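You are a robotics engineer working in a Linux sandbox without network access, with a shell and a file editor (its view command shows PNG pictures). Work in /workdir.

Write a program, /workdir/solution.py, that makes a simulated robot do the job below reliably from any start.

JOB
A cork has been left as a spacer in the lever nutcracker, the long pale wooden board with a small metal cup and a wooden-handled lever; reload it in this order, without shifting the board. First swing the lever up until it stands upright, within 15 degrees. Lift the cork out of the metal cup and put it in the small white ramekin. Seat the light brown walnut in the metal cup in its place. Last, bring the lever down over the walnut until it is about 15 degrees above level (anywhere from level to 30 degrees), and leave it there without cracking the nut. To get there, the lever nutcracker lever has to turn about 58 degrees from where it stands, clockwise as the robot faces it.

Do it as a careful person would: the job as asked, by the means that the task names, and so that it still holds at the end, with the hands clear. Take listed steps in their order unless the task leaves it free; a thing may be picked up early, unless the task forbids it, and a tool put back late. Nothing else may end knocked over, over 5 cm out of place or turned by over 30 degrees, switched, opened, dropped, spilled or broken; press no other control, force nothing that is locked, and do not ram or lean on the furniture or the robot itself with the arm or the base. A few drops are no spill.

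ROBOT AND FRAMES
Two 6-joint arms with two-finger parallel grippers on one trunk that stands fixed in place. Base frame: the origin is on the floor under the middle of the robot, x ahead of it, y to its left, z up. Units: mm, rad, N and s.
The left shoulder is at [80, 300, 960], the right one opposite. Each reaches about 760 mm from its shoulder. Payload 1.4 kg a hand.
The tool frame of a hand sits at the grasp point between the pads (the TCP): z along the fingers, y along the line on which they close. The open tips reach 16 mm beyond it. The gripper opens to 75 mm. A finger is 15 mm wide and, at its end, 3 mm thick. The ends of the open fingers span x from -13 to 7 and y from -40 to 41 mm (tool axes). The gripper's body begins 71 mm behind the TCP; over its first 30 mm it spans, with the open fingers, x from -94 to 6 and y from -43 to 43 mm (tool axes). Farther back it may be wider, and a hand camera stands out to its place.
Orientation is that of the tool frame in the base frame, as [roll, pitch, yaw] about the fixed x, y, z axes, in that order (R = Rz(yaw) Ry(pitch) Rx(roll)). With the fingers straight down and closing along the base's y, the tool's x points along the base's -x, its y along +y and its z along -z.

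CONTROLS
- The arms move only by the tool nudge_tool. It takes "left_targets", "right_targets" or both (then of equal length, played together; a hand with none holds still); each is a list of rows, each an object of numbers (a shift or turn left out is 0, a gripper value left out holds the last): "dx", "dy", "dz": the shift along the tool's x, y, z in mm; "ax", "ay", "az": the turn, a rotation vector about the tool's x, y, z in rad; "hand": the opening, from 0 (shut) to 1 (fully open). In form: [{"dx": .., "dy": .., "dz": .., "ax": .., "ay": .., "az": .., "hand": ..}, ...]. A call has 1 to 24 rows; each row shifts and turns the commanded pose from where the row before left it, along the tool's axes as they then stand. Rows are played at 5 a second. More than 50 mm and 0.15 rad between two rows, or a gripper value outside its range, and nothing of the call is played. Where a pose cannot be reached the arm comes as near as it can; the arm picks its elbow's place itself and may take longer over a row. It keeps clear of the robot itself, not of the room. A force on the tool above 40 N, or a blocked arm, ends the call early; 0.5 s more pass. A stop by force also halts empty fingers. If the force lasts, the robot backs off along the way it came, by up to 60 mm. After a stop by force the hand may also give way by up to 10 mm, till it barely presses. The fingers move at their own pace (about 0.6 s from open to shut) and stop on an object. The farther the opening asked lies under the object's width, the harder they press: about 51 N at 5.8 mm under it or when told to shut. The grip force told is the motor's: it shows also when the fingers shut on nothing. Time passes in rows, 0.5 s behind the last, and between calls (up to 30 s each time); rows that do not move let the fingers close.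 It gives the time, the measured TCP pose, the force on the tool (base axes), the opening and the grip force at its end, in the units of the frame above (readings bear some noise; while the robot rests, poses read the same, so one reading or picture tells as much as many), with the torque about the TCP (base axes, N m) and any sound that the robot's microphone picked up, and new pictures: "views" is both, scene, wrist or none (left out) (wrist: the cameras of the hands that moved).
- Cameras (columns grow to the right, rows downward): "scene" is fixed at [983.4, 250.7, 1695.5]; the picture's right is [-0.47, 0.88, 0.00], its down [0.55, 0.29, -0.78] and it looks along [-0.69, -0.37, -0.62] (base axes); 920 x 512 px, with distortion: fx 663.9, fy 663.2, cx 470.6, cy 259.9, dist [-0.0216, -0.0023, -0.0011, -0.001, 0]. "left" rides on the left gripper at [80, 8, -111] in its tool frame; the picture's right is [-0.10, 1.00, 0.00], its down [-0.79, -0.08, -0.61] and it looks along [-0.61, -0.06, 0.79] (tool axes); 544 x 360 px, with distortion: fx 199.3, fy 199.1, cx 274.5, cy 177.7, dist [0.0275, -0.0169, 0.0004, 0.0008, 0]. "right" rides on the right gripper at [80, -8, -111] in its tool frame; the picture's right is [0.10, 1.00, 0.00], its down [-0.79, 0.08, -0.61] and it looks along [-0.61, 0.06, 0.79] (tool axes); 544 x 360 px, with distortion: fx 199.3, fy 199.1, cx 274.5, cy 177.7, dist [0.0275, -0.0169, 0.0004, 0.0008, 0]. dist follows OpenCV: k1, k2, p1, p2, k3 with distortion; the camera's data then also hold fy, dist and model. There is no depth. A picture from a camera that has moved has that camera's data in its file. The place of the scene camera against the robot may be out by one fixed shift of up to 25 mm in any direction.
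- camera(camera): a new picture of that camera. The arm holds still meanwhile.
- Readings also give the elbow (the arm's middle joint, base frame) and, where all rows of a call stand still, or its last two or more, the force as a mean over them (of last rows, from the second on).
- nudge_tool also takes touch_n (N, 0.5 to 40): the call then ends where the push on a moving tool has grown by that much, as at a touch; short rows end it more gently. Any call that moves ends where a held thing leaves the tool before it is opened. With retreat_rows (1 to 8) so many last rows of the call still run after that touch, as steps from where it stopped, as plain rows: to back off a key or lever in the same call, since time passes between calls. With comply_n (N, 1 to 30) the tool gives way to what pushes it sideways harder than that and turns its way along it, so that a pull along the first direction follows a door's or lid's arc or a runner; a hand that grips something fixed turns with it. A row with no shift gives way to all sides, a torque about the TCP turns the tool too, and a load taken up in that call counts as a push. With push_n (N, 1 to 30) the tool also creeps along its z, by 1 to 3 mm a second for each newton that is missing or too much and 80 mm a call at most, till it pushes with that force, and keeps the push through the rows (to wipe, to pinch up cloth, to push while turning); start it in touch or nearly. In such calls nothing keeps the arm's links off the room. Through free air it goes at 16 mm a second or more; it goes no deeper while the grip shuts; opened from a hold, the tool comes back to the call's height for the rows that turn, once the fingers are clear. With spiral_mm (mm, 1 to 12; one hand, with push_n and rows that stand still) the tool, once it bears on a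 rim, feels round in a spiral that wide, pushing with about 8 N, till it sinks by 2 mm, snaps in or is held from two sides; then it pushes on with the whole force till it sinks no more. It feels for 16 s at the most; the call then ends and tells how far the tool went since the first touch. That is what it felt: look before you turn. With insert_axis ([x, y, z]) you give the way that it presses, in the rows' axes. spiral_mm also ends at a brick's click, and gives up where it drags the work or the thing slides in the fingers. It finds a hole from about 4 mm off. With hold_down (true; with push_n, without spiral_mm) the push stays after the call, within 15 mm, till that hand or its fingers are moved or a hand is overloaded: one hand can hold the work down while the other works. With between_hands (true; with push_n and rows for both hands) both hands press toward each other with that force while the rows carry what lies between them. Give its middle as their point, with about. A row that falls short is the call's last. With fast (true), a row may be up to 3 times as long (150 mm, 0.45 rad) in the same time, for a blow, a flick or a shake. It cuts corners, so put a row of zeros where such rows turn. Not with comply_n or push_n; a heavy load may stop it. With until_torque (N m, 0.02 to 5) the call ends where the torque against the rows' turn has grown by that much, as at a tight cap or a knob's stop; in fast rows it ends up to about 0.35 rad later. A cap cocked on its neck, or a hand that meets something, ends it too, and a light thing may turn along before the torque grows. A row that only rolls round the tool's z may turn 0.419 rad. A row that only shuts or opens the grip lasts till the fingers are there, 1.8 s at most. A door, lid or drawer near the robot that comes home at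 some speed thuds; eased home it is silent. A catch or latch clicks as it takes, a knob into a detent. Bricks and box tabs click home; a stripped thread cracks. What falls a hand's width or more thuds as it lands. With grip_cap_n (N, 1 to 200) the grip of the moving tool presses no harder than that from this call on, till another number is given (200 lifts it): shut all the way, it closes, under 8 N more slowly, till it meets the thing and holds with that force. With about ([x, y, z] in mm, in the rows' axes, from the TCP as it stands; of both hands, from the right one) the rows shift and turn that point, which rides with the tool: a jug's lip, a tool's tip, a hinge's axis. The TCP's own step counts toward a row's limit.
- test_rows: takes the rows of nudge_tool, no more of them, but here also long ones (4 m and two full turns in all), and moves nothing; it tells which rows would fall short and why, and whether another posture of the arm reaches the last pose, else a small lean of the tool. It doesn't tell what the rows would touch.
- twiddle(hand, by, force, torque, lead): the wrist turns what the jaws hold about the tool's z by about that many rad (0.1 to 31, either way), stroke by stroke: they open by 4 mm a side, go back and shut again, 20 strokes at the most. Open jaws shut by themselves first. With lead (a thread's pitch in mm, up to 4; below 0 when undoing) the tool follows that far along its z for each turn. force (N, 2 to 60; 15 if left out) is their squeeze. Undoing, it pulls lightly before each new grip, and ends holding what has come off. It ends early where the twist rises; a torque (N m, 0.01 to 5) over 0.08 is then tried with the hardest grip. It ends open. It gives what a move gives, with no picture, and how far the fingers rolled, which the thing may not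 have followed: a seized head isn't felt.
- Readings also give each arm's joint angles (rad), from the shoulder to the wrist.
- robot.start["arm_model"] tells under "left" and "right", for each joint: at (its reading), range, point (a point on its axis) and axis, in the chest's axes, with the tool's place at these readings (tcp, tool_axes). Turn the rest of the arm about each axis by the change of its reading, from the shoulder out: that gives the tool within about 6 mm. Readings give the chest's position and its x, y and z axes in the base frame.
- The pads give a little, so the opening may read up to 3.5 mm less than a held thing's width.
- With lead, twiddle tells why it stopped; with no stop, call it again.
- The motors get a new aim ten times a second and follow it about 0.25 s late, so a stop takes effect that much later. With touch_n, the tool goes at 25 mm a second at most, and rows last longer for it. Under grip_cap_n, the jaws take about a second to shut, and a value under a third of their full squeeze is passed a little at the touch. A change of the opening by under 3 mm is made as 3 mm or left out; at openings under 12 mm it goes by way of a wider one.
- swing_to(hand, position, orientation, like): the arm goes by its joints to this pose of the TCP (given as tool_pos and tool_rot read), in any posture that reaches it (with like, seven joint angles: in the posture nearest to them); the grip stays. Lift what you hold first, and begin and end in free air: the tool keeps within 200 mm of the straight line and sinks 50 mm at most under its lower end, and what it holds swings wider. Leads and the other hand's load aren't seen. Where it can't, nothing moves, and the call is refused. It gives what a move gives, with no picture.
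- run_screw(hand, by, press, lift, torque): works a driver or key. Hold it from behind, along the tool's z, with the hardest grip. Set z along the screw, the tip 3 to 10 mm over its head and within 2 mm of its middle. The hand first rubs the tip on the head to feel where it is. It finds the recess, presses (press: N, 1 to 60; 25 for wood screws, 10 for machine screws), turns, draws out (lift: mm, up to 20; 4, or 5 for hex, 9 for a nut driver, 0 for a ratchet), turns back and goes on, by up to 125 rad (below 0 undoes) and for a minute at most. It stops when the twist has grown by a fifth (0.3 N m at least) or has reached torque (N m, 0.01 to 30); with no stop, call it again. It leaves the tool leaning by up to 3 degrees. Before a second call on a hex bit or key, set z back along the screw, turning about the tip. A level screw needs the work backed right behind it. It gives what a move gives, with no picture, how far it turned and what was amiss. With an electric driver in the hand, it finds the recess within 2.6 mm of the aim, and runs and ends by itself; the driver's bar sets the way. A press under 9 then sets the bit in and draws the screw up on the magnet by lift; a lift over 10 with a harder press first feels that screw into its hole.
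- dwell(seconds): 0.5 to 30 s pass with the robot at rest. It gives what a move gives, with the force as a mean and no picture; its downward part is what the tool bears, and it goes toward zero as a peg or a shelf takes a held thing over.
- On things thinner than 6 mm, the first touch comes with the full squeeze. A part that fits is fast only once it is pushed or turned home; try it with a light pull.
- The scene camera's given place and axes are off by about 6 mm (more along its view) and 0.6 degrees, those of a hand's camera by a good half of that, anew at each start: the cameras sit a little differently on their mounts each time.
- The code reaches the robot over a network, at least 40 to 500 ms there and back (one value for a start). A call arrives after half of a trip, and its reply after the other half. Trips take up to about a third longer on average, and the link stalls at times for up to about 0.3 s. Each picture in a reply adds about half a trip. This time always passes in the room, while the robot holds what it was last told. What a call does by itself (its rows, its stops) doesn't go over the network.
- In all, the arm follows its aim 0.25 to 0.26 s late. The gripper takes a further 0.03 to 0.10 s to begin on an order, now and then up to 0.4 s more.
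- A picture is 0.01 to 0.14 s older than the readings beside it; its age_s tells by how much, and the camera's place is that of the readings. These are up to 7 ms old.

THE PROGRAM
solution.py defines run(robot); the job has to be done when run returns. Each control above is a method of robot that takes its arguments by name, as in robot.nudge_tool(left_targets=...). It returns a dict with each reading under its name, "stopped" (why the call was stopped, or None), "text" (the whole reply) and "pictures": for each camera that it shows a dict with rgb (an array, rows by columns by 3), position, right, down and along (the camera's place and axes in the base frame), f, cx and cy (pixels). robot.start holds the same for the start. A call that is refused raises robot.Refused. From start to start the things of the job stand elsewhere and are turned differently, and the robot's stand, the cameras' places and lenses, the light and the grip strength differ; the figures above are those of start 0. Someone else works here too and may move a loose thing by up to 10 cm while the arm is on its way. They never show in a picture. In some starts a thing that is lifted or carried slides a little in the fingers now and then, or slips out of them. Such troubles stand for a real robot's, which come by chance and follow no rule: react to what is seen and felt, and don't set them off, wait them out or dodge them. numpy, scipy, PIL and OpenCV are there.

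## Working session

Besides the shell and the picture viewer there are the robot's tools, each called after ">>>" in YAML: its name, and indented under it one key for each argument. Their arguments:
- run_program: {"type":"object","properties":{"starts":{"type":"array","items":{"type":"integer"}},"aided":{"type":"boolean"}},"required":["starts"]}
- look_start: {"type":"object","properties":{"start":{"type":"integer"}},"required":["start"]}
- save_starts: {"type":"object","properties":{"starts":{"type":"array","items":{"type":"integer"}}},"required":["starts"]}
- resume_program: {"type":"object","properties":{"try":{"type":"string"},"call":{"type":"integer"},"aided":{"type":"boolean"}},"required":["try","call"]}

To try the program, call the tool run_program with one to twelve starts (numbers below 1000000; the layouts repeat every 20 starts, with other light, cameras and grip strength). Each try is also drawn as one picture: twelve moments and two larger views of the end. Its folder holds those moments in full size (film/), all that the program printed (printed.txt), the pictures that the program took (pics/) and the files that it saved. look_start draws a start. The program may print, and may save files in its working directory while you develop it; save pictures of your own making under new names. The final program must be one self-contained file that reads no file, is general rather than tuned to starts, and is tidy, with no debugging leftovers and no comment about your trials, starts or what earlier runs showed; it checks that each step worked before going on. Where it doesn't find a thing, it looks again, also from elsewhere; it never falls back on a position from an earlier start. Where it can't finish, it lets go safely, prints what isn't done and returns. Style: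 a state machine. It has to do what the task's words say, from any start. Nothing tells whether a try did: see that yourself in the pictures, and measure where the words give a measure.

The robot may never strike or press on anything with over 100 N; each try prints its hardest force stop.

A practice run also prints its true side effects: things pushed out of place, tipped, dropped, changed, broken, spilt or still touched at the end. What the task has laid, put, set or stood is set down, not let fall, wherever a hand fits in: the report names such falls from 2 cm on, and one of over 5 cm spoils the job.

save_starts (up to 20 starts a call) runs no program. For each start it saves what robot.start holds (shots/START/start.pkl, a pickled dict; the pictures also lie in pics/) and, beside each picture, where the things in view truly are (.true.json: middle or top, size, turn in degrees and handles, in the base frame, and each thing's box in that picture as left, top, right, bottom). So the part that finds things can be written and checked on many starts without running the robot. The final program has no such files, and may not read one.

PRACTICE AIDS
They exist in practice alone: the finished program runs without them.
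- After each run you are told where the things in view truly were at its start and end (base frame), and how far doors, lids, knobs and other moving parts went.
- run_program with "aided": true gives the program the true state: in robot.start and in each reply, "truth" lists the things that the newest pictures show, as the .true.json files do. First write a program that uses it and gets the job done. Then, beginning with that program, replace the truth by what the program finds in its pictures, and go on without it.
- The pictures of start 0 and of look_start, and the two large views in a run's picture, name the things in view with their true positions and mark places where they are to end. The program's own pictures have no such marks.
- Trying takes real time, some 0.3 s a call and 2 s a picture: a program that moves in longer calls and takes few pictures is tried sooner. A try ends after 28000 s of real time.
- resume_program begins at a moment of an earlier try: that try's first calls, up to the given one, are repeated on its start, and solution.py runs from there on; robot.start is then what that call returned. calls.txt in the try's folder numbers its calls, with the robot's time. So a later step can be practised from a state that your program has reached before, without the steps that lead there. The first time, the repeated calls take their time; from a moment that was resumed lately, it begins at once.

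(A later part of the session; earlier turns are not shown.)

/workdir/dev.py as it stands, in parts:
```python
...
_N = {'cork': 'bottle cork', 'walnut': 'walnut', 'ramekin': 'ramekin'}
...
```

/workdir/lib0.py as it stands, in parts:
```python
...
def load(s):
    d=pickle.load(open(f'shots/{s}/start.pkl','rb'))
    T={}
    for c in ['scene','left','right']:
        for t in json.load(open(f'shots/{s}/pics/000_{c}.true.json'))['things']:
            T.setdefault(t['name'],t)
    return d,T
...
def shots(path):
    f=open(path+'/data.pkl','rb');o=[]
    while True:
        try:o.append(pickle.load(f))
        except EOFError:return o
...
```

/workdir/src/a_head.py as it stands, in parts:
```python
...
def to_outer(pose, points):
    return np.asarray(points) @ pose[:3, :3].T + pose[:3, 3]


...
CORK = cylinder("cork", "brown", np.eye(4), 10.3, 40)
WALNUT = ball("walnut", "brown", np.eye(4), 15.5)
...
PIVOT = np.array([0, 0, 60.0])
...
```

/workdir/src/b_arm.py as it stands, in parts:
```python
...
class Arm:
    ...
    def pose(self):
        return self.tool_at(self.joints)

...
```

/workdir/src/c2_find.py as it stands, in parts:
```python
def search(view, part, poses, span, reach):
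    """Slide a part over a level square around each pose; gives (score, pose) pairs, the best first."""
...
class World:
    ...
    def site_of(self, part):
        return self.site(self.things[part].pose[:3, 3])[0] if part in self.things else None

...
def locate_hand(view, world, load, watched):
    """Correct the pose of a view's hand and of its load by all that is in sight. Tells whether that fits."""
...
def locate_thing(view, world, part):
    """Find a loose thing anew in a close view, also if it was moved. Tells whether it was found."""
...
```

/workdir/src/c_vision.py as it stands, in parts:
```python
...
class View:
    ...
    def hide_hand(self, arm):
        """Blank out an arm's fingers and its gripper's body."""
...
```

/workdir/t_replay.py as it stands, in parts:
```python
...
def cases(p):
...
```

```bash
cd /workdir && cat build.py dev.py t_replay.py ed.py lg lgs crop.py sh.py; ls runs
```

```text
import sys,re
src=''.join(open(f'src/{f}.py').read() for f in('a_head','b_arm','c_vision','c2_find','d_plan','e_states'))
mode=sys.argv[1]
if mode=='final': src=''.join(l for l in src.splitlines(True) if not re.match(r'\s*TRACE\d?\(',l))
else: src+=open('dev.py').read()+f"DEV_PICS = {mode=='pics'}\n"+''.join(open(f).read() for f in sys.argv[2:])
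open('solution.py','w').write(src);compile(src,'s','exec')


import pickle as _pk, time as _time, traceback as _tb
np.set_printoptions(suppress=True, precision=1, linewidth=220)
_D = dict(n=0, T={}, job=None, log=None)
def _fmt(x):
    return f"{x:.2f}" if isinstance(x, (float, np.floating)) else str(x)
def TRACE(*a):
    if _D['log']: print(f"[{_D['job'].rig.reading['t']:.0f}]", *map(_fmt, a), file=_D['log'], flush=True)
def TRACE2(*a):
    TRACE("    ..", *a)
_N = {'cork': 'bottle cork', 'walnut': 'walnut', 'ramekin': 'ramekin'}
def _tr():
    T = _D['T']
    return ' '.join(f"{n}={T[m]['centre']}/{T[m].get('tilt')}" for n, m in _N.items() if m in T and n != 'ramekin')
def TRACE3(tag, arm, goal):
    if DEV_PICS:
        v, = _D['job'].rig.look([arm]); _save(v, [], tag)
    TRACE(tag, arm.side, arm.pose[:3, 3] - goal[:3, 3], 'pinch', to_outer(arm.pose, PINCH), 'w', arm.opening, arm.rig.reading[arm.side + '_contact_force'], _tr())
def _save(v, bodies, tag=''):
    im = cv2.cvtColor(v.raw, cv2.COLOR_RGB2BGR)
    for b, p, P, N in open_outlines(v, bodies):
        for u in v.pixels(P): cv2.circle(im, tuple(int(x) for x in np.round(u)), 0, (255, 0, 255) if p.finish != 'metal' else (0, 255, 0), -1)
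    _D['n'] += 1; name = f"{_D['n']:02d} t{_D['job'].rig.reading['t']:.0f} {getattr(getattr(v,'arm',None),'side','scene')} {tag}"
    im = cv2.resize(im, (544, 360)) if im.shape[1] != 544 else im[::-1, ::-1].copy()
    cv2.putText(im, name, (5, 15), 0, .5, (0, 0, 255)); cv2.imwrite(f"o{_D['n']:02d}.png", im)
def TRACE4(views, world, arm):
    for v in views: _save(v, world.bodies() + ([arm.load] if arm and arm.load else []) + [Body(world.clutter, np.eye(4))])
    T = _D['T']; o = []
    if 'lever nutcracker lever' in T:
        L = T['lever nutcracker lever']; o += ['ERR pivot', to_outer(world.cracker.pose, PIVOT) - L['pivot'], 'lever', np.degrees(world.angle) + L['now']]
        for p, b in world.things.items():
            if _N[p.name] in T: o += [p.name, b.pose[:3, 3] - T[_N[p.name]]['centre']]
        if arm and arm.load: o += ['load', arm.load.pose[:3, 3] - T[_N[arm.load.parts[0].name]]['centre']]
    else:
        o += ['pivot', to_outer(world.cracker.pose, PIVOT), 'lever', np.degrees(world.angle)]
        for p, b in world.things.items(): o += [p.name, b.pose[:3, 3]]
    if not arm: o += ['yaw', np.degrees(turn_vector(world.cracker.pose[:3, :3])[2]), 'clutter', *[f"{c.pose[:3, 3]}r{c.rounding:.0f}" for c in world.clutter], *[np.degrees(a.offsets) for a in _D['job'].rig.arms]]
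    TRACE(f"  o{_D['n']:02d}", *o)
def TRACE5(aim, f, ang, arm):
    L = _D['T'].get('lever nutcracker lever', {})
    TRACE2('lever aim', aim, 'f', f, 'read', ang, 'true', L.get('now'), L.get('pivot'), _D['T'].get('lever nutcracker', {}).get('yaw'), arm.rig.reading['right_contact_force'])
def TRACE6(v, board):
    if DEV_PICS: _save(v, [board], 'track')
_vi = View.__init__
def _vinit(s, picture, *a):
    _vi(s, picture, *a); s.raw = np.array(picture['rgb'], np.uint8)
View.__init__ = _vinit
_nu = Rig.nudge
def _nudge(s, **kw):
    r = _nu(s, **kw); _D['T'].update({t['name']: t for t in r.get('truth', [])}); _D['calls'] = _D.get('calls', 0) + 1
    extra = [l for l in r['text'].split('\n') if not l.startswith(('t:', 'left_', 'right_', 'chest', 'left joints', 'right joints'))]
    if extra: TRACE('REPLY', _D['calls'], extra)
    if r.get('pictures'):
        with open('data.pkl', 'ab') as f: _pk.dump((_D['calls'], dict(r), dict(_D['T']), {a.side: (a.pose, a.mount) for a in s.arms}), f)
    return r
Rig.nudge = _nudge
_fo = Arm.follow
def _follow(s, path, pace):
    import sys
    try: _fo(s, path, pace)
    finally:
        with open('joints.pkl', 'ab') as f: _pk.dump((_D.get('calls'), s.rig.reading['t'], s.side, sys._getframe(1).f_code.co_name, s.command, s.joints, sys._getframe(1).f_locals.get('wanted'), s.pose, sys._getframe(1).f_locals.get('goal')), f)
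Arm.follow = _follow
_sf = Arm.set_fingers
def _set_fingers(s, *a):
    _sf(s, *a)
    with open('joints.pkl', 'ab') as f: _pk.dump((_D.get('calls'), s.rig.reading['t'], s.side, 'fingers', s.command, s.joints, None, s.pose, None), f)
Arm.set_fingers = _set_fingers
def run(robot):
    _D['log'] = open('log.txt', 'w'); _D['job'] = job = Job(robot); t0 = _time.time()
    _D['T'].update({t['name']: t for t in robot.start.get('truth', [])})
    try: job.run()
    except Exception: TRACE(_tb.format_exc()); raise
    finally: TRACE('real', _time.time() - t0, 'cpu', _time.process_time(), 'calls', _D.get('calls'))
import re,sys,glob,warnings,pickle
from lib0 import shots,sheet
import solution as S
from solution import *
S.TRACE=S.TRACE2=lambda *a:None
np.set_printoptions(suppress=True,precision=1,linewidth=200,sign=' ',floatmode='fixed')
class Rob:
    class Refused(Exception):pass
vec=lambda s:np.array([float(x) for x in s.split()])
def cases(p):
    D=shots(p);L=open(p+'/log.txt').read().split('\n');yaw=0;seen=set();st=None
    for i,l in enumerate(L):
        m=re.search(r' yaw (\S+)',l)
        if m: yaw=float(m[1])
        if '=====' in l: st=l.split()[-1];k=0
        m=re.match(r'\[(\d+)\] board (\w+)',l)
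        if not m or m[1] in seen or (p.endswith('012_start8') and int(m[1])>330): continue
        seen.add(m[1]);o=next(x for x in L[i:] if 'ERR' in x)
        n,r,T,A=next(d for d in D if f"{d[1]['t']:.0f}"==m[1] and m[2] in d[1]['pictures'])
        def make(r=r,T=T,A=A,o=o,side=m[2],yaw=yaw,err=np.eye(4)):
            rb=Rob();rb.start=r;g=Rig(rb)
            for a in g.arms: a.local_error=np.linalg.inv(a.pose)@A[a.side][0];a.mount=A[a.side][1]
            arm=getattr(g,side);arm.local_error=arm.local_error@err;LV=T['lever nutcracker lever']
            w=World(pose_of(turn(np.radians(yaw)*Z),LV['pivot']+vec(re.search(r'pivot \[(.*?)\]',o)[1])-PIVOT));w.lever.place=lever_frame(np.radians(-LV['now']-.4))
            for part in(RAMEKIN,WALNUT,CORK):
                e=re.search(part.name+r' \[(.*?)\]',o)
                if e: w.things[part]=Body([part],placed(*(T[S._N[part.name]]['centre']+vec(e[1]))))
            e=re.search(r'load \[(.*?)\]',o)
            if e:
                part=CORK if CORK not in w.things else WALNUT
                arm.load=held_body(arm,part,arm.pose@np.linalg.inv(A[side][0])@placed(*(T[S._N[part.name]]['centre']+vec(e[1]))))
            arm.doubt=lambda:2.2 if (st,k)==("RAISE_LEVER",1) else .8 if k else 1.4
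            return g,arm,w,HandView(r['pictures'][side],arm,arm.mount)
        yield f"{p[5:]} t{m[1]} {m[2][0]} {st[:5]}{k}",make
        k+=1
def draw(v,bodies,name):
    im=cv2.cvtColor(v.raw,cv2.COLOR_RGB2BGR);im[np.isnan(v.rgb[...,0])]//=2
    for b,p,P,N in open_outlines(v,bodies):
        for u in v.pixels(P): cv2.circle(im,tuple(int(x) for x in np.round(u)),0,(255,0,255) if p.finish!='metal' else (0,255,0),-1)
    cv2.putText(im,name,(5,15),0,.5,(0,0,255));return im
def diff(a,b): return np.r_[b[:3,3]-a[:3,3],np.degrees(turn_vector(b[:3,:3]@a[:3,:3].T))]
def sub(f,a,b,n=1):
    p='src/'+f+'.py' if '.' not in f else f
    s=open(p).read();assert s.count(a)>=1 and (n==0 or s.count(a)==n),(f,a,s.count(a));open(p,'w').write(s.replace(a,b))
#!/bin/bash
cat $(ls -d /workdir/runs/*_start$1 | tail -1)/log.txt
#!/bin/bash
./lg $1 | grep -v ' \.\. ' | grep -v '\] spot' | cut -c1-${2:-170}
import sys,glob,cv2
from lib0 import sheet
ims=[]
for a in sys.argv[1:]:
    s,ids=a.split(':');d=sorted(glob.glob(f'runs/*_start{s}'))[-1] if '_' not in s else 'runs/'+s.replace('_','_start')
    for i in ids.split(','):
        im=cv2.imread(f'{d}/o{int(i):02d}.png');im=cv2.resize(im[150:310,185:345],None,fx=2.4,fy=2.4,interpolation=cv2.INTER_CUBIC);cv2.putText(im,f'{s}:{i}',(3,14),0,.5,(0,0,255));ims.append(im)
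sheet(ims,min(4,len(ims)))
import sys,glob,cv2
from lib0 import sheet
d=sorted(glob.glob(f'runs/*_start{sys.argv[1]}'))[-1] if '/' not in sys.argv[1] else sys.argv[1]
ids=[]
for a in sys.argv[2:]:
    ids+=list(range(int(a.split('-')[0]),int(a.split('-')[-1])+1))
ims=[cv2.imread(f) for i in ids for f in glob.glob(f'{d}/o{i:02d}.png')]
sheet(ims,min(3,len(ims)))
002_start0
003_start0
004_start0
005_start7
006_start2
007_start2
008_start1
008_start17
008_start7
009_start10
009_start13
009_start14
009_start15
009_start16
009_start17
009_start19
009_start3
009_start6
009_start8
010_start2
011_start0
011_start13
011_start17
011_start7
012_start1
012_start11
012_start17
012_start3
012_start6
012_start8
013_start10
013_start12
013_start4
013_start6
013_start8
013_start9
```

```bash
cd /workdir && cat t_obs.py t_find.py lib0.py; ./lg 8 | grep -n -E "walnut|SETBACK|=====|brown" | cut -c1-150 | head -90
```

```text
import re,sys,glob,numpy as np
np.set_printoptions(suppress=True,precision=1,linewidth=200,sign=' ',floatmode='fixed')
from collections import defaultdict
D=defaultdict(list)
for p in sys.argv[1:]:
    st=None
    for l in open(p+'/log.txt'):
        if '=====' in l: st=l.split()[-1];k=0
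        m=re.match(r'\[(\d+)\] board (\w+) (\S+) (\d+) \[(.*?)\] \[(.*?)\]',l)
        if m and not('start8' in p and int(m[1])>330): D[st,k].append([float(m[3]),int(m[4])]+[float(x) for x in (m[5]+' '+m[6]).split()]);k+=1
for k,v in D.items():
    v=np.array(v);print(k,len(v),'score min %.2f'%v[:,0].min(),'n',np.median(v[:,1]),'rms',np.sqrt((v[:,2:]**2).mean(0)),'max',np.abs(v[:,2:]).max(0))
print(np.array(D['RAISE_LEVER',1]))
from lib1 import *
import time,warnings;warnings.simplefilter('ignore')
np.set_printoptions(precision=2)
D=alldata();F=pickle.load(open('v/fits.pkl','rb'));out=[];t0=time.time()
for s,i,tag,k,P,Q,sp,M in F:
    if tag not in('home','home2','walnut','ramekin'):continue
    _,r,T=D[s][i];v=mkview(r,k,M);hide_hand(v,r[k+'_width']);v.carrier.place=Q;cr,lv,th=truthworld(T)
    for part,span,reach in((WALNUT,60,3.5),(RAMEKIN,60,5)):
        if tag not in('home','home2',part.name):continue
        poses=[placed(x,y,910+part.extent(Z)) for x,y in grid(np.arange(330,cr.pose[0,3]+120,span),np.arange(-510,511,span))]
        seen=likeness(v,th[part.name],part,[cr,lv]);hit=False
        for sc,pose in search(v,part,poses,span,reach)[:4]:
            b=Body([part],pose);fit([v],[b],{b:[10,10,1,0,0,0]},3,[cr,lv]);l=likeness(v,b,part,[cr,lv])
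            e=length(b.pose[:3,3]-th[part.name].pose[:3,3]);c=inner_colour(v,b);hit|=e<8
            out.append((part.name,s,tag,k,sc,l or 0,e,np.nanmedian(c,0),b.pose[:3,3]-cr.pose[:3,3]))
        if not hit:print('miss',part.name,s,tag,k,seen)
print(time.time()-t0);pickle.dump(out,open('v/find.pkl','wb'))
for n in('walnut','ramekin'):
    g=[o for o in out if o[0]==n and o[6]<8];b=[o for o in out if o[0]==n and o[6]>=8]
    C=np.array([o[7] for o in g]);print(n,np.percentile([o[5] for o in g],[0,5,50]),'sat',np.percentile((C[:,0]-C[:,2])/C[:,0],[0,5,50,95,100]),'hue',np.percentile((C[:,1]-C[:,2])/(C[:,0]-C[:,2]),[0,5,50,95,100]),'err',np.percentile([o[6] for o in g],[50,95]))
    for o in sorted(b,key=lambda o:-o[5])[:7]:print('  ',*o[1:4],np.array(o[4:7]),o[7].round(),o[8].round())
import pickle,json,os,numpy as np,cv2
def load(s):
    d=pickle.load(open(f'shots/{s}/start.pkl','rb'))
    T={}
    for c in ['scene','left','right']:
        for t in json.load(open(f'shots/{s}/pics/000_{c}.true.json'))['things']:
            T.setdefault(t['name'],t)
    return d,T
def proj(c,P):
    P=np.atleast_2d(np.asarray(P,float))-np.array(c['position'])
    x=P@np.array(c['right']);y=P@np.array(c['down']);z=P@np.array(c['along'])
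    x=x/z;y=y/z;k1,k2,p1,p2,k3=c['dist'];r=x*x+y*y
    g=1+k1*r+k2*r*r+k3*r**3
    xd=x*g+2*p1*x*y+p2*(r+2*x*x);yd=y*g+p1*(r+2*y*y)+2*p2*x*y
    return np.c_[c['f']*xd+c['cx'],c['fy']*yd+c['cy']]
def shots(path):
    f=open(path+'/data.pkl','rb');o=[]
    while True:
        try:o.append(pickle.load(f))
        except EOFError:return o
def sheet(ims,cols,name='v/z.png'):
    ims=list(ims)
    while len(ims)%cols: ims.append(ims[0]*0)
    cv2.imwrite(name,np.vstack([np.hstack(ims[i:i+cols]) for i in range(0,len(ims),cols)]))
1:[0] ===== PREPARE
4:[25] ===== SURVEY
9:[37]     .. walnut board [ 545.8 -184.3  943.5] 0.01
10:[37]     .. walnut counter [ 682.1 -278.6  921.3] 0.56
11:[37]     .. walnut counter [ 582.6 -289.7  921.1] 0.88
12:[37]     .. brown 0.04
13:[37]     .. walnut counter [ 582.6 -289.7  921.1] 0.88
14:[37]     .. brown 0.90
15:[37]     .. walnut counter [ 680.7 -401.4  921.4] 0.61
16:[37]     .. walnut counter [ 682.1 -278.5  921.2] 0.57
17:[37] match walnut [ 582.6 -289.7  921.1] 0.88
18:[37]   o05 ERR pivot [ 2.3 -0.1 -2.9] lever -0.45 cork [ 0.9 -0.2 -3.1] ramekin [ 1.1 -2.4 -2.2] walnut [ 3.7 -0.5 -3.2] yaw 0.15 clutter [ 525.6 -
19:[37] ===== RAISE_LEVER
40:[59]   o06 ERR pivot [ 2.3 -0.1 -2.9] lever -0.52 cork [ 0.9 -0.2 -3.1] ramekin [ 1.1 -2.4 -2.2] walnut [ 3.7 -0.5 -3.2]
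41:[72] held left [ -4.    5.6 -10.7] pinch [540.1  26.  925.8] w 0.00 [0.4, -0.3, 24.5] cork=[560.0, -191.0, 955.0]/0 walnut=[579.0, -290.0, 924.0]/2
43:[81]   o09 ERR pivot [ 2.3 -0.1 -2.9] lever 0.20 cork [ 0.9 -0.2 -3.1] ramekin [ 1.1 -2.4 -2.2] walnut [ 3.7 -0.5 -3.2]
60:[126]   o15 ERR pivot [ 1.3 -0.1 -2.9] lever -2.26 cork [-0.1 -0.2 -3.1] ramekin [ 1.1 -2.4 -2.2] walnut [ 3.7 -0.5 -3.2]
61:[126] ===== PICK
65:[136]     .. brown 0.99
67:[136]   o16 ERR pivot [ 1.3 -0.1 -2.9] lever -2.26 cork [ 1.6  1.3 -2.6] ramekin [ 1.1 -2.4 -2.2] walnut [ 3.7 -0.5 -3.2]
70:[141]     .. brown 0.97
72:[141]   o17 ERR pivot [ 1.3 -0.1 -2.9] lever -2.26 cork [ 1.1  1.7 -3.5] ramekin [ 1.1 -2.4 -2.2] walnut [ 3.7 -0.5 -3.2]
73:[156] at right [-0.1 -0.5 -0.4] pinch [ 562.  -189.8  965.4] w 31.50 [3.4, 2.1, 0.0] cork=[561.0, -191.0, 955.0]/0 walnut=[579.0, -290.0, 924.0]/22
74:[158] gripped right [-0.3 -1.6 -0.7] pinch [ 561.8 -190.9  965. ] w 20.90 [4.6, 3.6, 0.8] cork=[560.0, -192.0, 955.0]/0 walnut=[579.0, -290.0, 924.
75:[162] ===== PUT
79:[168]   o20 ERR pivot [ 1.3 -0.1 -2.9] lever -2.26 ramekin [ 1.1 -2.4 -2.2] walnut [ 3.7 -0.5 -3.2] load [ 1.9  5.9 -4.4]
81:[177]   o21 ERR pivot [ 1.3 -0.1 -2.9] lever -2.26 ramekin [ 1.1 -2.4 -2.2] walnut [ 3.7 -0.5 -3.2] load [ 2.6  7.4 -3.6]
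83:[189] down right [-0.2 -0.2  0.5] pinch [462.  -30.2 939.2] w 20.70 [-0.2, -0.2, 2.4] cork=[458.0, -40.0, 931.0]/4 walnut=[579.0, -290.0, 924.0]/22
84:[192] released right [-0.3 -0.3 -0.4] pinch [461.9 -30.3 938.3] w 38.70 [0.2, -1.3, 1.7] cork=[457.0, -40.0, 930.0]/0 walnut=[579.0, -290.0, 924.0]
87:[202]     .. brown 0.99
89:[202]   o24 ERR pivot [ 1.3 -0.1 -2.9] lever -2.26 ramekin [ 1.1 -2.4 -2.2] walnut [ 3.7 -0.5 -3.2] cork [ 4.2  6.1 -2.5]
90:[202] ===== PICK
94:[212]     .. brown 0.90
96:[212]   o25 ERR pivot [ 1.3 -0.1 -2.9] lever -2.26 ramekin [ 1.1 -2.4 -2.2] walnut [ 3.7 -0.5 -3.2] cork [ 0.4  1.6 -2.3]
99:[220]     .. brown 0.99
101:[220]   o26 ERR pivot [ 1.3 -0.1 -2.9] lever -2.26 ramekin [ 1.1 -2.4 -2.2] walnut [ 3.7 -0.5 -3.2] cork [ 0.6  1.7 -2.1]
102:[227] at left [ 0.2 -0.2 -0.5] pinch [457.8 -38.4 941. ] w 41.20 [4.8, -3.5, 1.3] cork=[457.0, -40.0, 930.0]/0 walnut=[579.0, -290.0, 924.0]/22
103:[231] gripped left [-0.4 -0.   0.3] pinch [457.3 -38.3 941.8] w 20.90 [1.2, 0.6, 0.9] cork=[458.0, -40.0, 930.0]/0 walnut=[579.0, -290.0, 924.0]/2
104:[235] ===== PUT
109:[238]   o29 ERR pivot [ 1.3 -0.1 -2.9] lever -2.26 ramekin [ 2.3 -1.  -2.4] walnut [ 3.7 -0.5 -3.2] load [ 1.8  0.9 -1.7]
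113:[249]   o30 ERR pivot [ 1.3 -0.1 -2.9] lever -2.26 ramekin [ 1.9 -0.8 -2.1] walnut [ 3.7 -0.5 -3.2] load [ 0.6  1.2 -0.6]
115:[261] down left [2.2 0.  1.4] pinch [560.8 135.2 946.9] w 20.90 [1.4, -1.6, 2.6] cork=[561.0, 135.0, 934.0]/2 walnut=[579.0, -290.0, 924.0]/22
116:[263] released left [ 1.1  0.3 -0.4] pinch [559.7 135.5 945. ] w 28.80 [-4.8, 0.8, -1.3] cork=[561.0, 135.0, 934.0]/0 walnut=[579.0, -290.0, 924.0
120:[276]   o33 ERR pivot [ 1.3 -0.1 -2.9] lever -2.26 ramekin [ 2.  -1.3 -2.4] walnut [ 3.7 -0.5 -3.2]
122:[276] ===== PICK
123:[276] pick walnut [-inf  5.8] [-inf 12.6] [-inf   7.]
125:[285]     .. walnut counter [ 573.3 -295.4  922.1] 0.61
126:[285]     .. brown 0.92
127:[285] match walnut [ 573.3 -295.4  922.1] 0.61
128:[285]   o34 ERR pivot [ 1.3 -0.1 -2.9] lever -2.26 ramekin [ 2.  -1.3 -2.4] walnut [-3.6 -4.5 -2.5] cork [-8.   1.7 -2.9]
130:[293]     .. walnut counter [ 571.4 -297.3  922.3] 0.28
131:[293] match walnut None 0.00
132:[293]     .. walnut counter [ 571.4 -297.6  922.4] 0.27
133:[293]     .. walnut counter [ 571.5 -297.5  922.4] 0.27
134:[293]     .. walnut counter [ 665.8 -396.9  922.9] 0.16
135:[293] match walnut None 0.00
136:[293]   o35 ERR pivot [ 1.3 -0.1 -2.9] lever -2.26 ramekin [ 2.  -1.3 -2.4] walnut [-3.6 -4.5 -2.5] cork [-8.   1.7 -2.9]
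137:[293] SETBACK the walnut is not where it was
138:[293] ===== RECOVER
139:[293] ===== SURVEY
144:[305]     .. walnut counter [ 686.8 -278.2  922.3] 0.58
145:[305]     .. walnut counter [ 687.8 -403.4  922.3] 0.42
146:[305]     .. walnut counter [ 586.6 -289.1  921.7] 0.88
147:[305]     .. brown 0.06
148:[305]     .. walnut counter [ 586.6 -289.1  921.7] 0.88
149:[305]     .. brown 0.92
150:[305]     .. walnut counter [ 686.8 -278.3  922.3] 0.58
151:[305]     .. walnut counter [ 682.2 -403.4  922.6] 0.51
152:[305] match walnut [ 586.6 -289.1  921.7] 0.88
153:[305]   o40 ERR pivot [ 5.7  1.1 -2.3] lever -0.14 ramekin [ 4.2 -0.8 -2.6] walnut [ 7.4  1.1 -2.5] yaw 0.33 clutter [ 529.2 -475.5  927.7]r30 [-1
155:[305] ===== PICK
156:[305] pick walnut [-inf  5.7] [-inf 12.6] [-inf  6.8]
158:[324]     .. walnut counter [ 578.5 -294.7  922.7] 0.61
159:[324]     .. brown 0.93
160:[324] match walnut [ 578.5 -294.7  922.7] 0.61
161:[324]   o41 ERR pivot [ 5.7  1.1 -2.3] lever -0.14 ramekin [ 4.2 -0.8 -2.6] walnut [ 0.5 -4.2 -1.8] cork [-5.8  2.2 -2.3]
163:[328]     .. walnut counter [ 575.6 -295.9  922.5] 0.38
164:[328] match walnut None 0.00
165:[328]     .. walnut counter [ 575.  -296.3  922.6] 0.36
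166:[328]     .. walnut counter [ 575.  -296.3  922.6] 0.36
167:[328]     .. walnut counter [ 675.6 -396.5  922.9] 0.39
168:[328] match walnut None 0.00
169:[328]   o42 ERR pivot [ 5.7  1.1 -2.3] lever -0.14 ramekin [ 4.2 -0.8 -2.6] walnut [ 0.5 -4.2 -1.8] cork [-5.8  2.2 -2.3]
170:[328] SETBACK the walnut is not where it was
171:[328] ===== RECOVER
172:[328] ===== SURVEY
177:[339]     .. walnut counter [ 699.8 -401.1  922.3] 0.47
178:[339]     .. walnut cup [ 567.4 -182.4  943.4] 0.11
179:[339]     .. walnut counter [ 686.4 -277.3  922.4] 0.58
180:[339]     .. walnut counter [ 586.1 -288.5  921.8] 0.88
```

```bash
cd /workdir && ./lgs 8 | sed -n '/\[3[4-9][0-9]\]/,$p' | cut -c1-170 | head -70; python crop.py 8:34,35,41,42
```

```text
[358] board right 0.92 54 [ 3.5 -3.5 -4.3] [ 0.1 -0.6  0.3] lever 95.37
[358] match walnut [ 579.5 -292.9  923. ] 0.61
[358]   o48 ERR pivot [ 5.3  1.5 -2. ] lever -0.22 ramekin [ 4.3 -0.2 -2.2] walnut [ 1.  -3.3 -1.5] cork [-5.7  2.8 -2. ]
[362] board right 0.95 52 [ 0.9  0.8 -3. ] [-0.2 -0.5  0.2] lever 94.78
[362] match walnut None 0.00
[362] match walnut None 0.00
[362]   o49 ERR pivot [ 5.3  1.5 -2. ] lever -0.22 ramekin [ 4.3 -0.2 -2.2] walnut [ 1.  -3.3 -1.5] cork [-5.7  2.8 -2. ]
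[362] SETBACK the walnut is not where it was
[362] ===== RECOVER
[362] ===== SURVEY
[374] match ramekin [554.5 137.1 930.8] 0.93
[374] match walnut [ 586.6 -288.8  922. ] 0.89
[374]   o54 ERR pivot [ 5.8  1.2 -1.6] lever -0.28 ramekin [ 4.5 -0.6 -2.1] walnut [ 7.3  1.2 -2.2] yaw 0.30 clutter [ 529.9 -474.9  928.4]r31 [-1.3  0.7 -1.3 -0.3  2.7  
[374] mouth 0.61 477.83 18.90
[374] ===== PICK
[374] pick walnut [-inf -0.9] [-inf 12.6] [-inf  -1.]
[394] board right 0.90 64 [ 0.9 -5.   0.9] [-0.1 -0.5 -0.1] lever 94.63
[394] match walnut [ 584.4 -290.5  923.4] 0.73
[394]   o55 ERR pivot [ 5.8  1.2 -1.6] lever -0.28 ramekin [ 4.5 -0.6 -2.1] walnut [ 6.5 -0.4 -0.9] cork [-5.5  2.4 -1.6]
[403] board right 0.98 53 [ 0.1 -0.9 -2.2] [-0.2 -0.1  0.1] lever 94.72
[403] match walnut [ 583.5 -291.5  923.3] 0.79
[403]   o56 ERR pivot [ 5.8  1.2 -1.6] lever -0.28 ramekin [ 4.5 -0.6 -2.1] walnut [ 5.3 -1.4 -1.1] cork [-5.5  2.4 -1.6]
[418] at right [0.5 0.  0.8] pinch [ 584.8 -291.4  925.9] w 51.70 [-1.9, -0.3, -1.9] cork=[561.0, 135.0, 934.0]/0 walnut=[579.0, -290.0, 924.0]/22
[421] gripped right [ 0.6 -0.2  1. ] pinch [ 584.9 -291.6  926. ] w 34.20 [0.1, -0.6, 0.7] cork=[561.0, 135.0, 934.0]/0 walnut=[579.0, -293.0, 924.0]/23
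[425] ===== PUT
[425] put 12.03 -inf
[432] board right 0.96 60 [ 3.1 -1.3 -2. ] [-0.3 -0.6 -0.1] lever 94.63
[432]   o59 ERR pivot [ 5.8  1.2 -1.6] lever -0.28 ramekin [ 4.5 -0.6 -2.1] cork [-5.5  2.4 -1.6] load [ 7.7  2.3 -0.7]
[441] board right 1.00 55 [-0.2  1.8  0. ] [-0.2 -0.2  0.1] lever 94.89
[441]   o60 ERR pivot [ 5.8  1.2 -1.6] lever -0.28 ramekin [ 4.5 -0.6 -2.1] cork [-5.5  2.4 -1.6] load [ 8.4  2.6 -0.7]
[441] correction [-1.1  0.9  2.4] [-1.1  0.3  9.7] [ 0.3 -0.8 -0.5]
[459] down right [2.  1.5 4.6] pinch [ 567.6 -187.4  956. ] w 34.20 [4.1, 1.6, 3.5] cork=[561.0, 135.0, 934.0]/0 walnut=[561.0, -193.0, 954.0]/76
[462] released right [5.4 1.7 6.3] pinch [ 571.1 -187.1  957.8] w 41.90 [3.9, 1.6, 2.7] cork=[561.0, 135.0, 934.0]/0 walnut=[564.0, -195.0, 950.0]/63
[474] board right 0.91 64 [ 0.6 -1.6  0.3] [ 0.1  0.2 -0. ] lever 94.65
[474] match walnut None 0.00
[474] match walnut None 0.00
[474]   o63 ERR pivot [ 5.8  1.2 -1.6] lever -0.28 ramekin [ 4.5 -0.6 -2.1] cork [-5.5  2.4 -1.6] walnut [ 6.8  8.7 -1.1]
[474] SETBACK the walnut is not where it was
[474] ===== RECOVER
[474] ===== SURVEY
[487] match ramekin [551.8 135.9 931.4] 0.92
[487] match walnut [ 567.4 -198.1  948.3] 0.88
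[487]   o68 ERR pivot [ 4.6  0.4 -1.6] lever 0.05 ramekin [ 1.7 -1.1 -1.5] walnut [ 6.4 -0.3 -1.8] yaw 0.57 clutter [ 526.8 -475.8  928.4]r31 [-1.3  0.7 -1.4 -0.2  2.7  0
[487] mouth 0.61 476.00 15.97
[487] ===== LOWER_LEVER
[487] hold [12.7 21.  11.6] [-0.3  0.7  1.2  0.7 -0.5 -1. ]
[503] board left 0.98 82 [-0.3  3.4 -2.7] [ 0.3 -0.5 -0.1] lever 94.45
[503]   o69 ERR pivot [ 4.6  0.4 -1.6] lever -0.55 ramekin [ 1.7 -1.1 -1.5] walnut [ 6.4 -0.3 -1.8] cork [-8.3  1.9 -1.6]
[518] held left [ -3.    5.8 -10.2] pinch [542.4  27.2 926.9] w 0.00 [-2.9, -0.5, 23.0] cork=[561.0, 135.0, 934.0]/0 walnut=[562.0, -197.0, 950.0]/58
[526] board right 0.00 0 [ 1.6 -3.4  1.2] [ 0.2  0.6 -1.4] lever 95.00
[526]   o72 ERR pivot [ 4.6  0.4 -1.6] lever -0.00 ramekin [ 1.7 -1.1 -1.5] walnut [ 6.4 -0.3 -1.8] cork [-8.3  1.9 -1.6]
[580] board left 0.99 72 [-0.2 -0.4 -0.9] [ 0.1  0.1 -0.1] lever 14.10
[580]   o79 ERR pivot [ 4.6  0.4 -1.6] lever -0.50 ramekin [ 1.7 -1.1 -1.5] walnut [ 6.4 -0.3 -1.8] cork [-8.3  1.9 -1.6]
[580] ===== SURVEY
[595] match ramekin [553.3 135.9 932. ] 0.92
[595] match walnut [ 567.6 -198.1  948.8] 0.88
[595]   o84 ERR pivot [ 3.9 -0.6 -1.2] lever -0.39 ramekin [ 3.3 -2.3 -1. ] walnut [ 6.3 -1.3 -1.4] yaw 0.18 clutter [ 525.4 -478.6  928.8]r30 [-1.2  0.6 -1.2 -0.4  2.7  
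[595] mouth 0.60 471.25 16.31
[595] real 1049.51 cpu 85.13 calls 313
```

View /workdir/v/z.png

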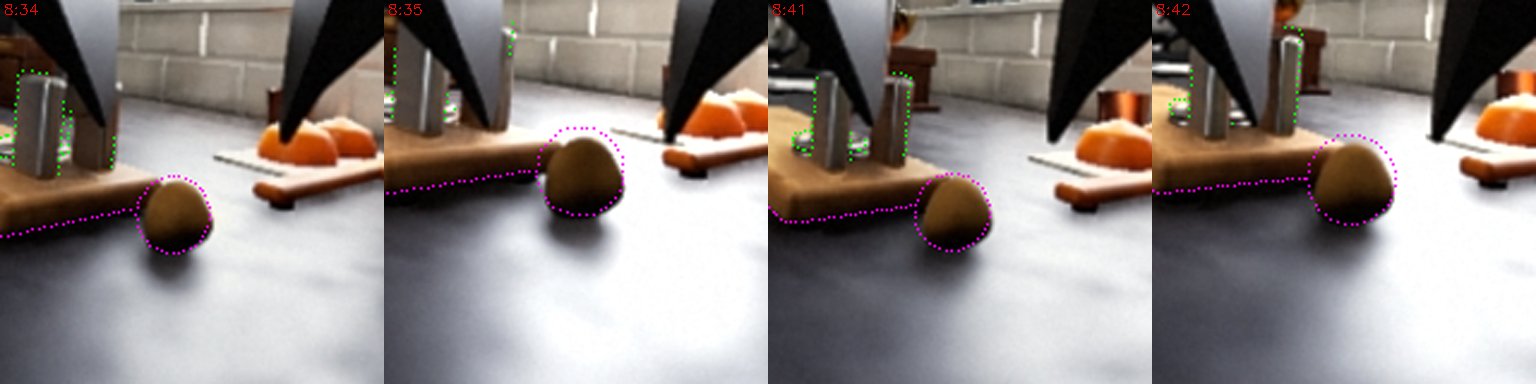

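```bash
cd /workdir && export OMP_NUM_THREADS=1 OPENBLAS_NUM_THREADS=1 && python - <<'E'
from lib0 import *
for s in (0,1,8):
    d,T=load(s);print(T['walnut'])
E
cat > t_thing.py <<'E'
from t_replay import *
warnings.simplefilter('ignore')
# replay every close look at a walnut / cork and report evidence, brownness and error
log=[]
S.TRACE2=lambda *a:log.append(a)
res=[];ims=[]
for p in sys.argv[2:]:
    L=open(p+'/log.txt').read()
    D=shots(p)
    for name,make in cases(p):
        t=name.split()[1][1:]
        m=re.search(rf'\[{t}\] match (walnut|cork)',L)
        if not m or m[1]!=sys.argv[1] or 'SURVE' in name: continue
        part=WALNUT if m[1]=='walnut' else CORK
        g,arm,w,v=make()
        for a in g.arms: v.hide_hand(a)
        if part not in w.things: continue
        T=next(d[2] for d in D if f"{d[1]['t']:.0f}"==t)
        locate_hand(v,w,arm.load,part);log.clear()
        ok=locate_thing(v,w,part)
        err=w.things[part].pose[:3,3]-T[S._N[part.name]]['centre']-(to_outer(w.cracker.pose,PIVOT)-T['lever nutcracker lever']['pivot'])
        br=[l[1] for l in log if l[0]=='brown']
        res.append((ok,log[0][3] if log else 0,br[0] if br else -1,*err))
        print(f"{name:32s}",w.site_of(part),ok,'ev %.2f brown %.2f'%res[-1][1:3],err)
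R=np.array(res,float);print('n',len(R),'ok',R[:,0].sum(),'ev min/med',R[:,1].min(),np.median(R[:,1]),'rms',np.sqrt((R[:,3:]**2).mean(0)))
E
python t_thing.py walnut runs/01[0-3]_* > v/w0.txt; cat v/w0.txt
```

```text
{'name': 'walnut', 'centre': [439.0, -168.0, 924.0], 'size': [34.0, 31.0, 31.0], 'yaw': -165.0, 'tilt': 22, 'foot_top_z': [902.0, 945.0], 'box': [390, 373, 412, 392]}
{'name': 'walnut', 'centre': [475.0, 32.0, 924.0], 'size': [34.0, 31.0, 31.0], 'yaw': -92.0, 'tilt': 22, 'foot_top_z': [902.0, 945.0], 'box': [482, 283, 495, 298]}
{'name': 'walnut', 'centre': [579.0, -290.0, 924.0], 'size': [34.0, 31.0, 31.0], 'yaw': 91.0, 'tilt': 22, 'foot_top_z': [902.0, 945.0], 'box': [322, 445, 347, 466]}
010_start2 t228 r PICK0          counter True ev 0.89 brown 1.00 [-2.2 -1.0  1.1]
010_start2 t235 r PICK1          counter True ev 0.89 brown 1.00 [-3.3 -2.9  1.1]
010_start2 t296 r PUT2           cup True ev 0.68 brown 0.86 [ 0.1 -1.4  1.5]
011_start0 t222 r PICK0          counter True ev 0.90 brown 1.00 [ 0.4  0.1  1.5]
011_start0 t225 r PICK1          counter True ev 0.90 brown 1.00 [ 0.1  0.4  1.4]
011_start0 t277 r PUT2           cup True ev 0.59 brown 0.93 [ 0.2  2.0  0.5]
011_start13 t235 r PICK0         counter True ev 0.90 brown 1.00 [-0.1 -1.1  1.6]
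011_start13 t244 r PICK1         counter True ev 0.90 brown 1.00 [ 1.5 -0.1  1.6]
011_start13 t312 r PUT2          cup True ev 0.53 brown 0.96 [ 0.7 -1.3  1.4]
011_start17 t454 r PICK0         counter True ev 0.90 brown 0.97 [-1.5  1.6  1.4]
011_start17 t463 r PICK1         counter True ev 0.90 brown 1.00 [-0.7  0.6  1.4]
011_start17 t547 r PUT2          cup True ev 0.60 brown 0.83 [-3.0 -1.5  1.5]
011_start7 t232 r PICK0          counter True ev 0.90 brown 1.00 [-2.7 -2.8  1.3]
011_start7 t240 r PICK1          counter True ev 0.90 brown 1.00 [-3.4 -7.5  1.3]
011_start7 t295 r PUT2           cup True ev 0.80 brown 0.88 [-0.5 -1.4  1.5]
012_start1 t196 l PICK0          counter True ev 0.90 brown 1.00 [-4.1  2.4  1.7]
012_start1 t204 l PICK1          counter True ev 0.90 brown 1.00 [-4.2  2.2  1.7]
012_start1 t271 l PUT2           cup True ev 0.80 brown 0.90 [-3.5 -3.3  0.6]
012_start11 t226 r PICK0         counter True ev 0.90 brown 1.00 [ 0.8 -0.8  1.8]
012_start11 t236 r PICK1         counter True ev 0.89 brown 1.00 [ 1.0 -1.8  1.8]
012_start11 t297 r PUT2          cup True ev 0.75 brown 0.88 [-1.2 -3.0  1.5]
012_start17 t338 r PICK0         counter True ev 0.90 brown 1.00 [-0.3  1.0  1.5]
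012_start17 t348 r PICK1         counter True ev 0.90 brown 1.00 [-0.6  1.5  1.5]
012_start17 t424 r PUT2          cup True ev 0.56 brown 0.94 [-1.5  1.0  0.2]
012_start3 t182 r PICK0          counter True ev 0.89 brown 1.00 [-0.5 -0.6  1.7]
012_start3 t188 r PICK1          counter True ev 0.90 brown 1.00 [-2.2  0.7  1.6]
012_start3 t242 r PUT2           cup True ev 0.66 brown 0.94 [-0.9 -1.0  1.5]
012_start6 t249 r PICK0          counter True ev 0.89 brown 1.00 [-1.3  4.7  1.6]
012_start6 t252 r PICK1          counter True ev 0.89 brown 1.00 [-2.7  4.1  1.5]
012_start6 t255 r PICK0          counter True ev 0.89 brown 1.00 [-1.0  4.3  1.6]
012_start6 t261 r PICK1          counter True ev 0.89 brown 1.00 [-2.9  3.0  1.6]
012_start6 t316 r PUT2           cup True ev 0.59 brown 0.85 [-1.6 -3.5  0.6]
012_start8 t329 r PICK0          counter True ev 0.61 brown 0.93 [-3.8 -2.7  0.4]
013_start10 t196 r PICK0         counter True ev 0.89 brown 1.00 [ 0.6  0.4  1.4]
013_start10 t200 r PICK1         counter True ev 0.88 brown 1.00 [ 0.4 -0.5  1.3]
013_start10 t262 r PUT2          cup True ev 0.50 brown 0.81 [-5.6 -2.8  1.5]
013_start12 t193 r PICK0         counter True ev 0.89 brown 1.00 [-3.6  0.9  1.3]
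013_start12 t199 r PICK1         counter True ev 0.89 brown 1.00 [-3.7  0.2  1.3]
013_start12 t245 r PUT2          cup False ev 0.76 brown 0.67 [-1.1  4.2  0.5]
013_start4 t224 r PICK0          counter True ev 0.90 brown 1.00 [-0.9 -2.0  1.5]
013_start4 t232 r PICK1          counter True ev 0.90 brown 1.00 [-1.9 -2.3  1.4]
013_start4 t286 r PUT2           cup True ev 0.74 brown 0.85 [-4.5 -3.5  1.4]
013_start6 t214 r PICK0          counter True ev 0.89 brown 1.00 [-2.7  4.8  1.8]
013_start6 t220 r PICK1          counter True ev 0.88 brown 1.00 [-3.6  2.6  1.9]
013_start6 t278 r PUT2           cup False ev 0.63 brown 0.76 [-0.6  3.6  0.5]
013_start8 t285 r PICK0          counter True ev 0.61 brown 0.90 [-4.8 -4.3  0.3]
013_start8 t293 r PICK1          counter False ev 0.28 brown -1.00 [-4.9 -4.4  0.4]
013_start8 t324 r PICK0          counter True ev 0.61 brown 0.93 [-4.9 -4.8  0.4]
013_start8 t328 r PICK1          counter False ev 0.39 brown -1.00 [-5.2 -5.3  0.5]
013_start8 t358 r PICK0          counter True ev 0.60 brown 0.94 [-4.7 -5.1  0.4]
013_start8 t362 r PICK1          counter False ev 0.35 brown -1.00 [-4.3 -4.8  0.5]
013_start8 t394 r PICK0          counter True ev 0.73 brown 1.00 [ 0.6 -1.7  0.7]
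013_start8 t403 r PICK1          counter True ev 0.79 brown 0.97 [-0.5 -2.6  0.5]
013_start8 t474 r PUT2           cup False ev 0.85 brown 0.76 [ 1.0  7.5  0.5]
013_start9 t190 l PICK0          counter True ev 0.90 brown 1.00 [-2.9  1.9  1.3]
013_start9 t198 l PICK1          counter True ev 0.90 brown 1.00 [-4.0  0.5  1.4]
013_start9 t259 l PUT2           cup True ev 0.76 brown 1.00 [-2.7 -0.2  2.5]
n 57 ok 51.0 ev min/med 0.2756276915528102 0.8859466333877284 rms [ 2.7  3.0  1.3]
```

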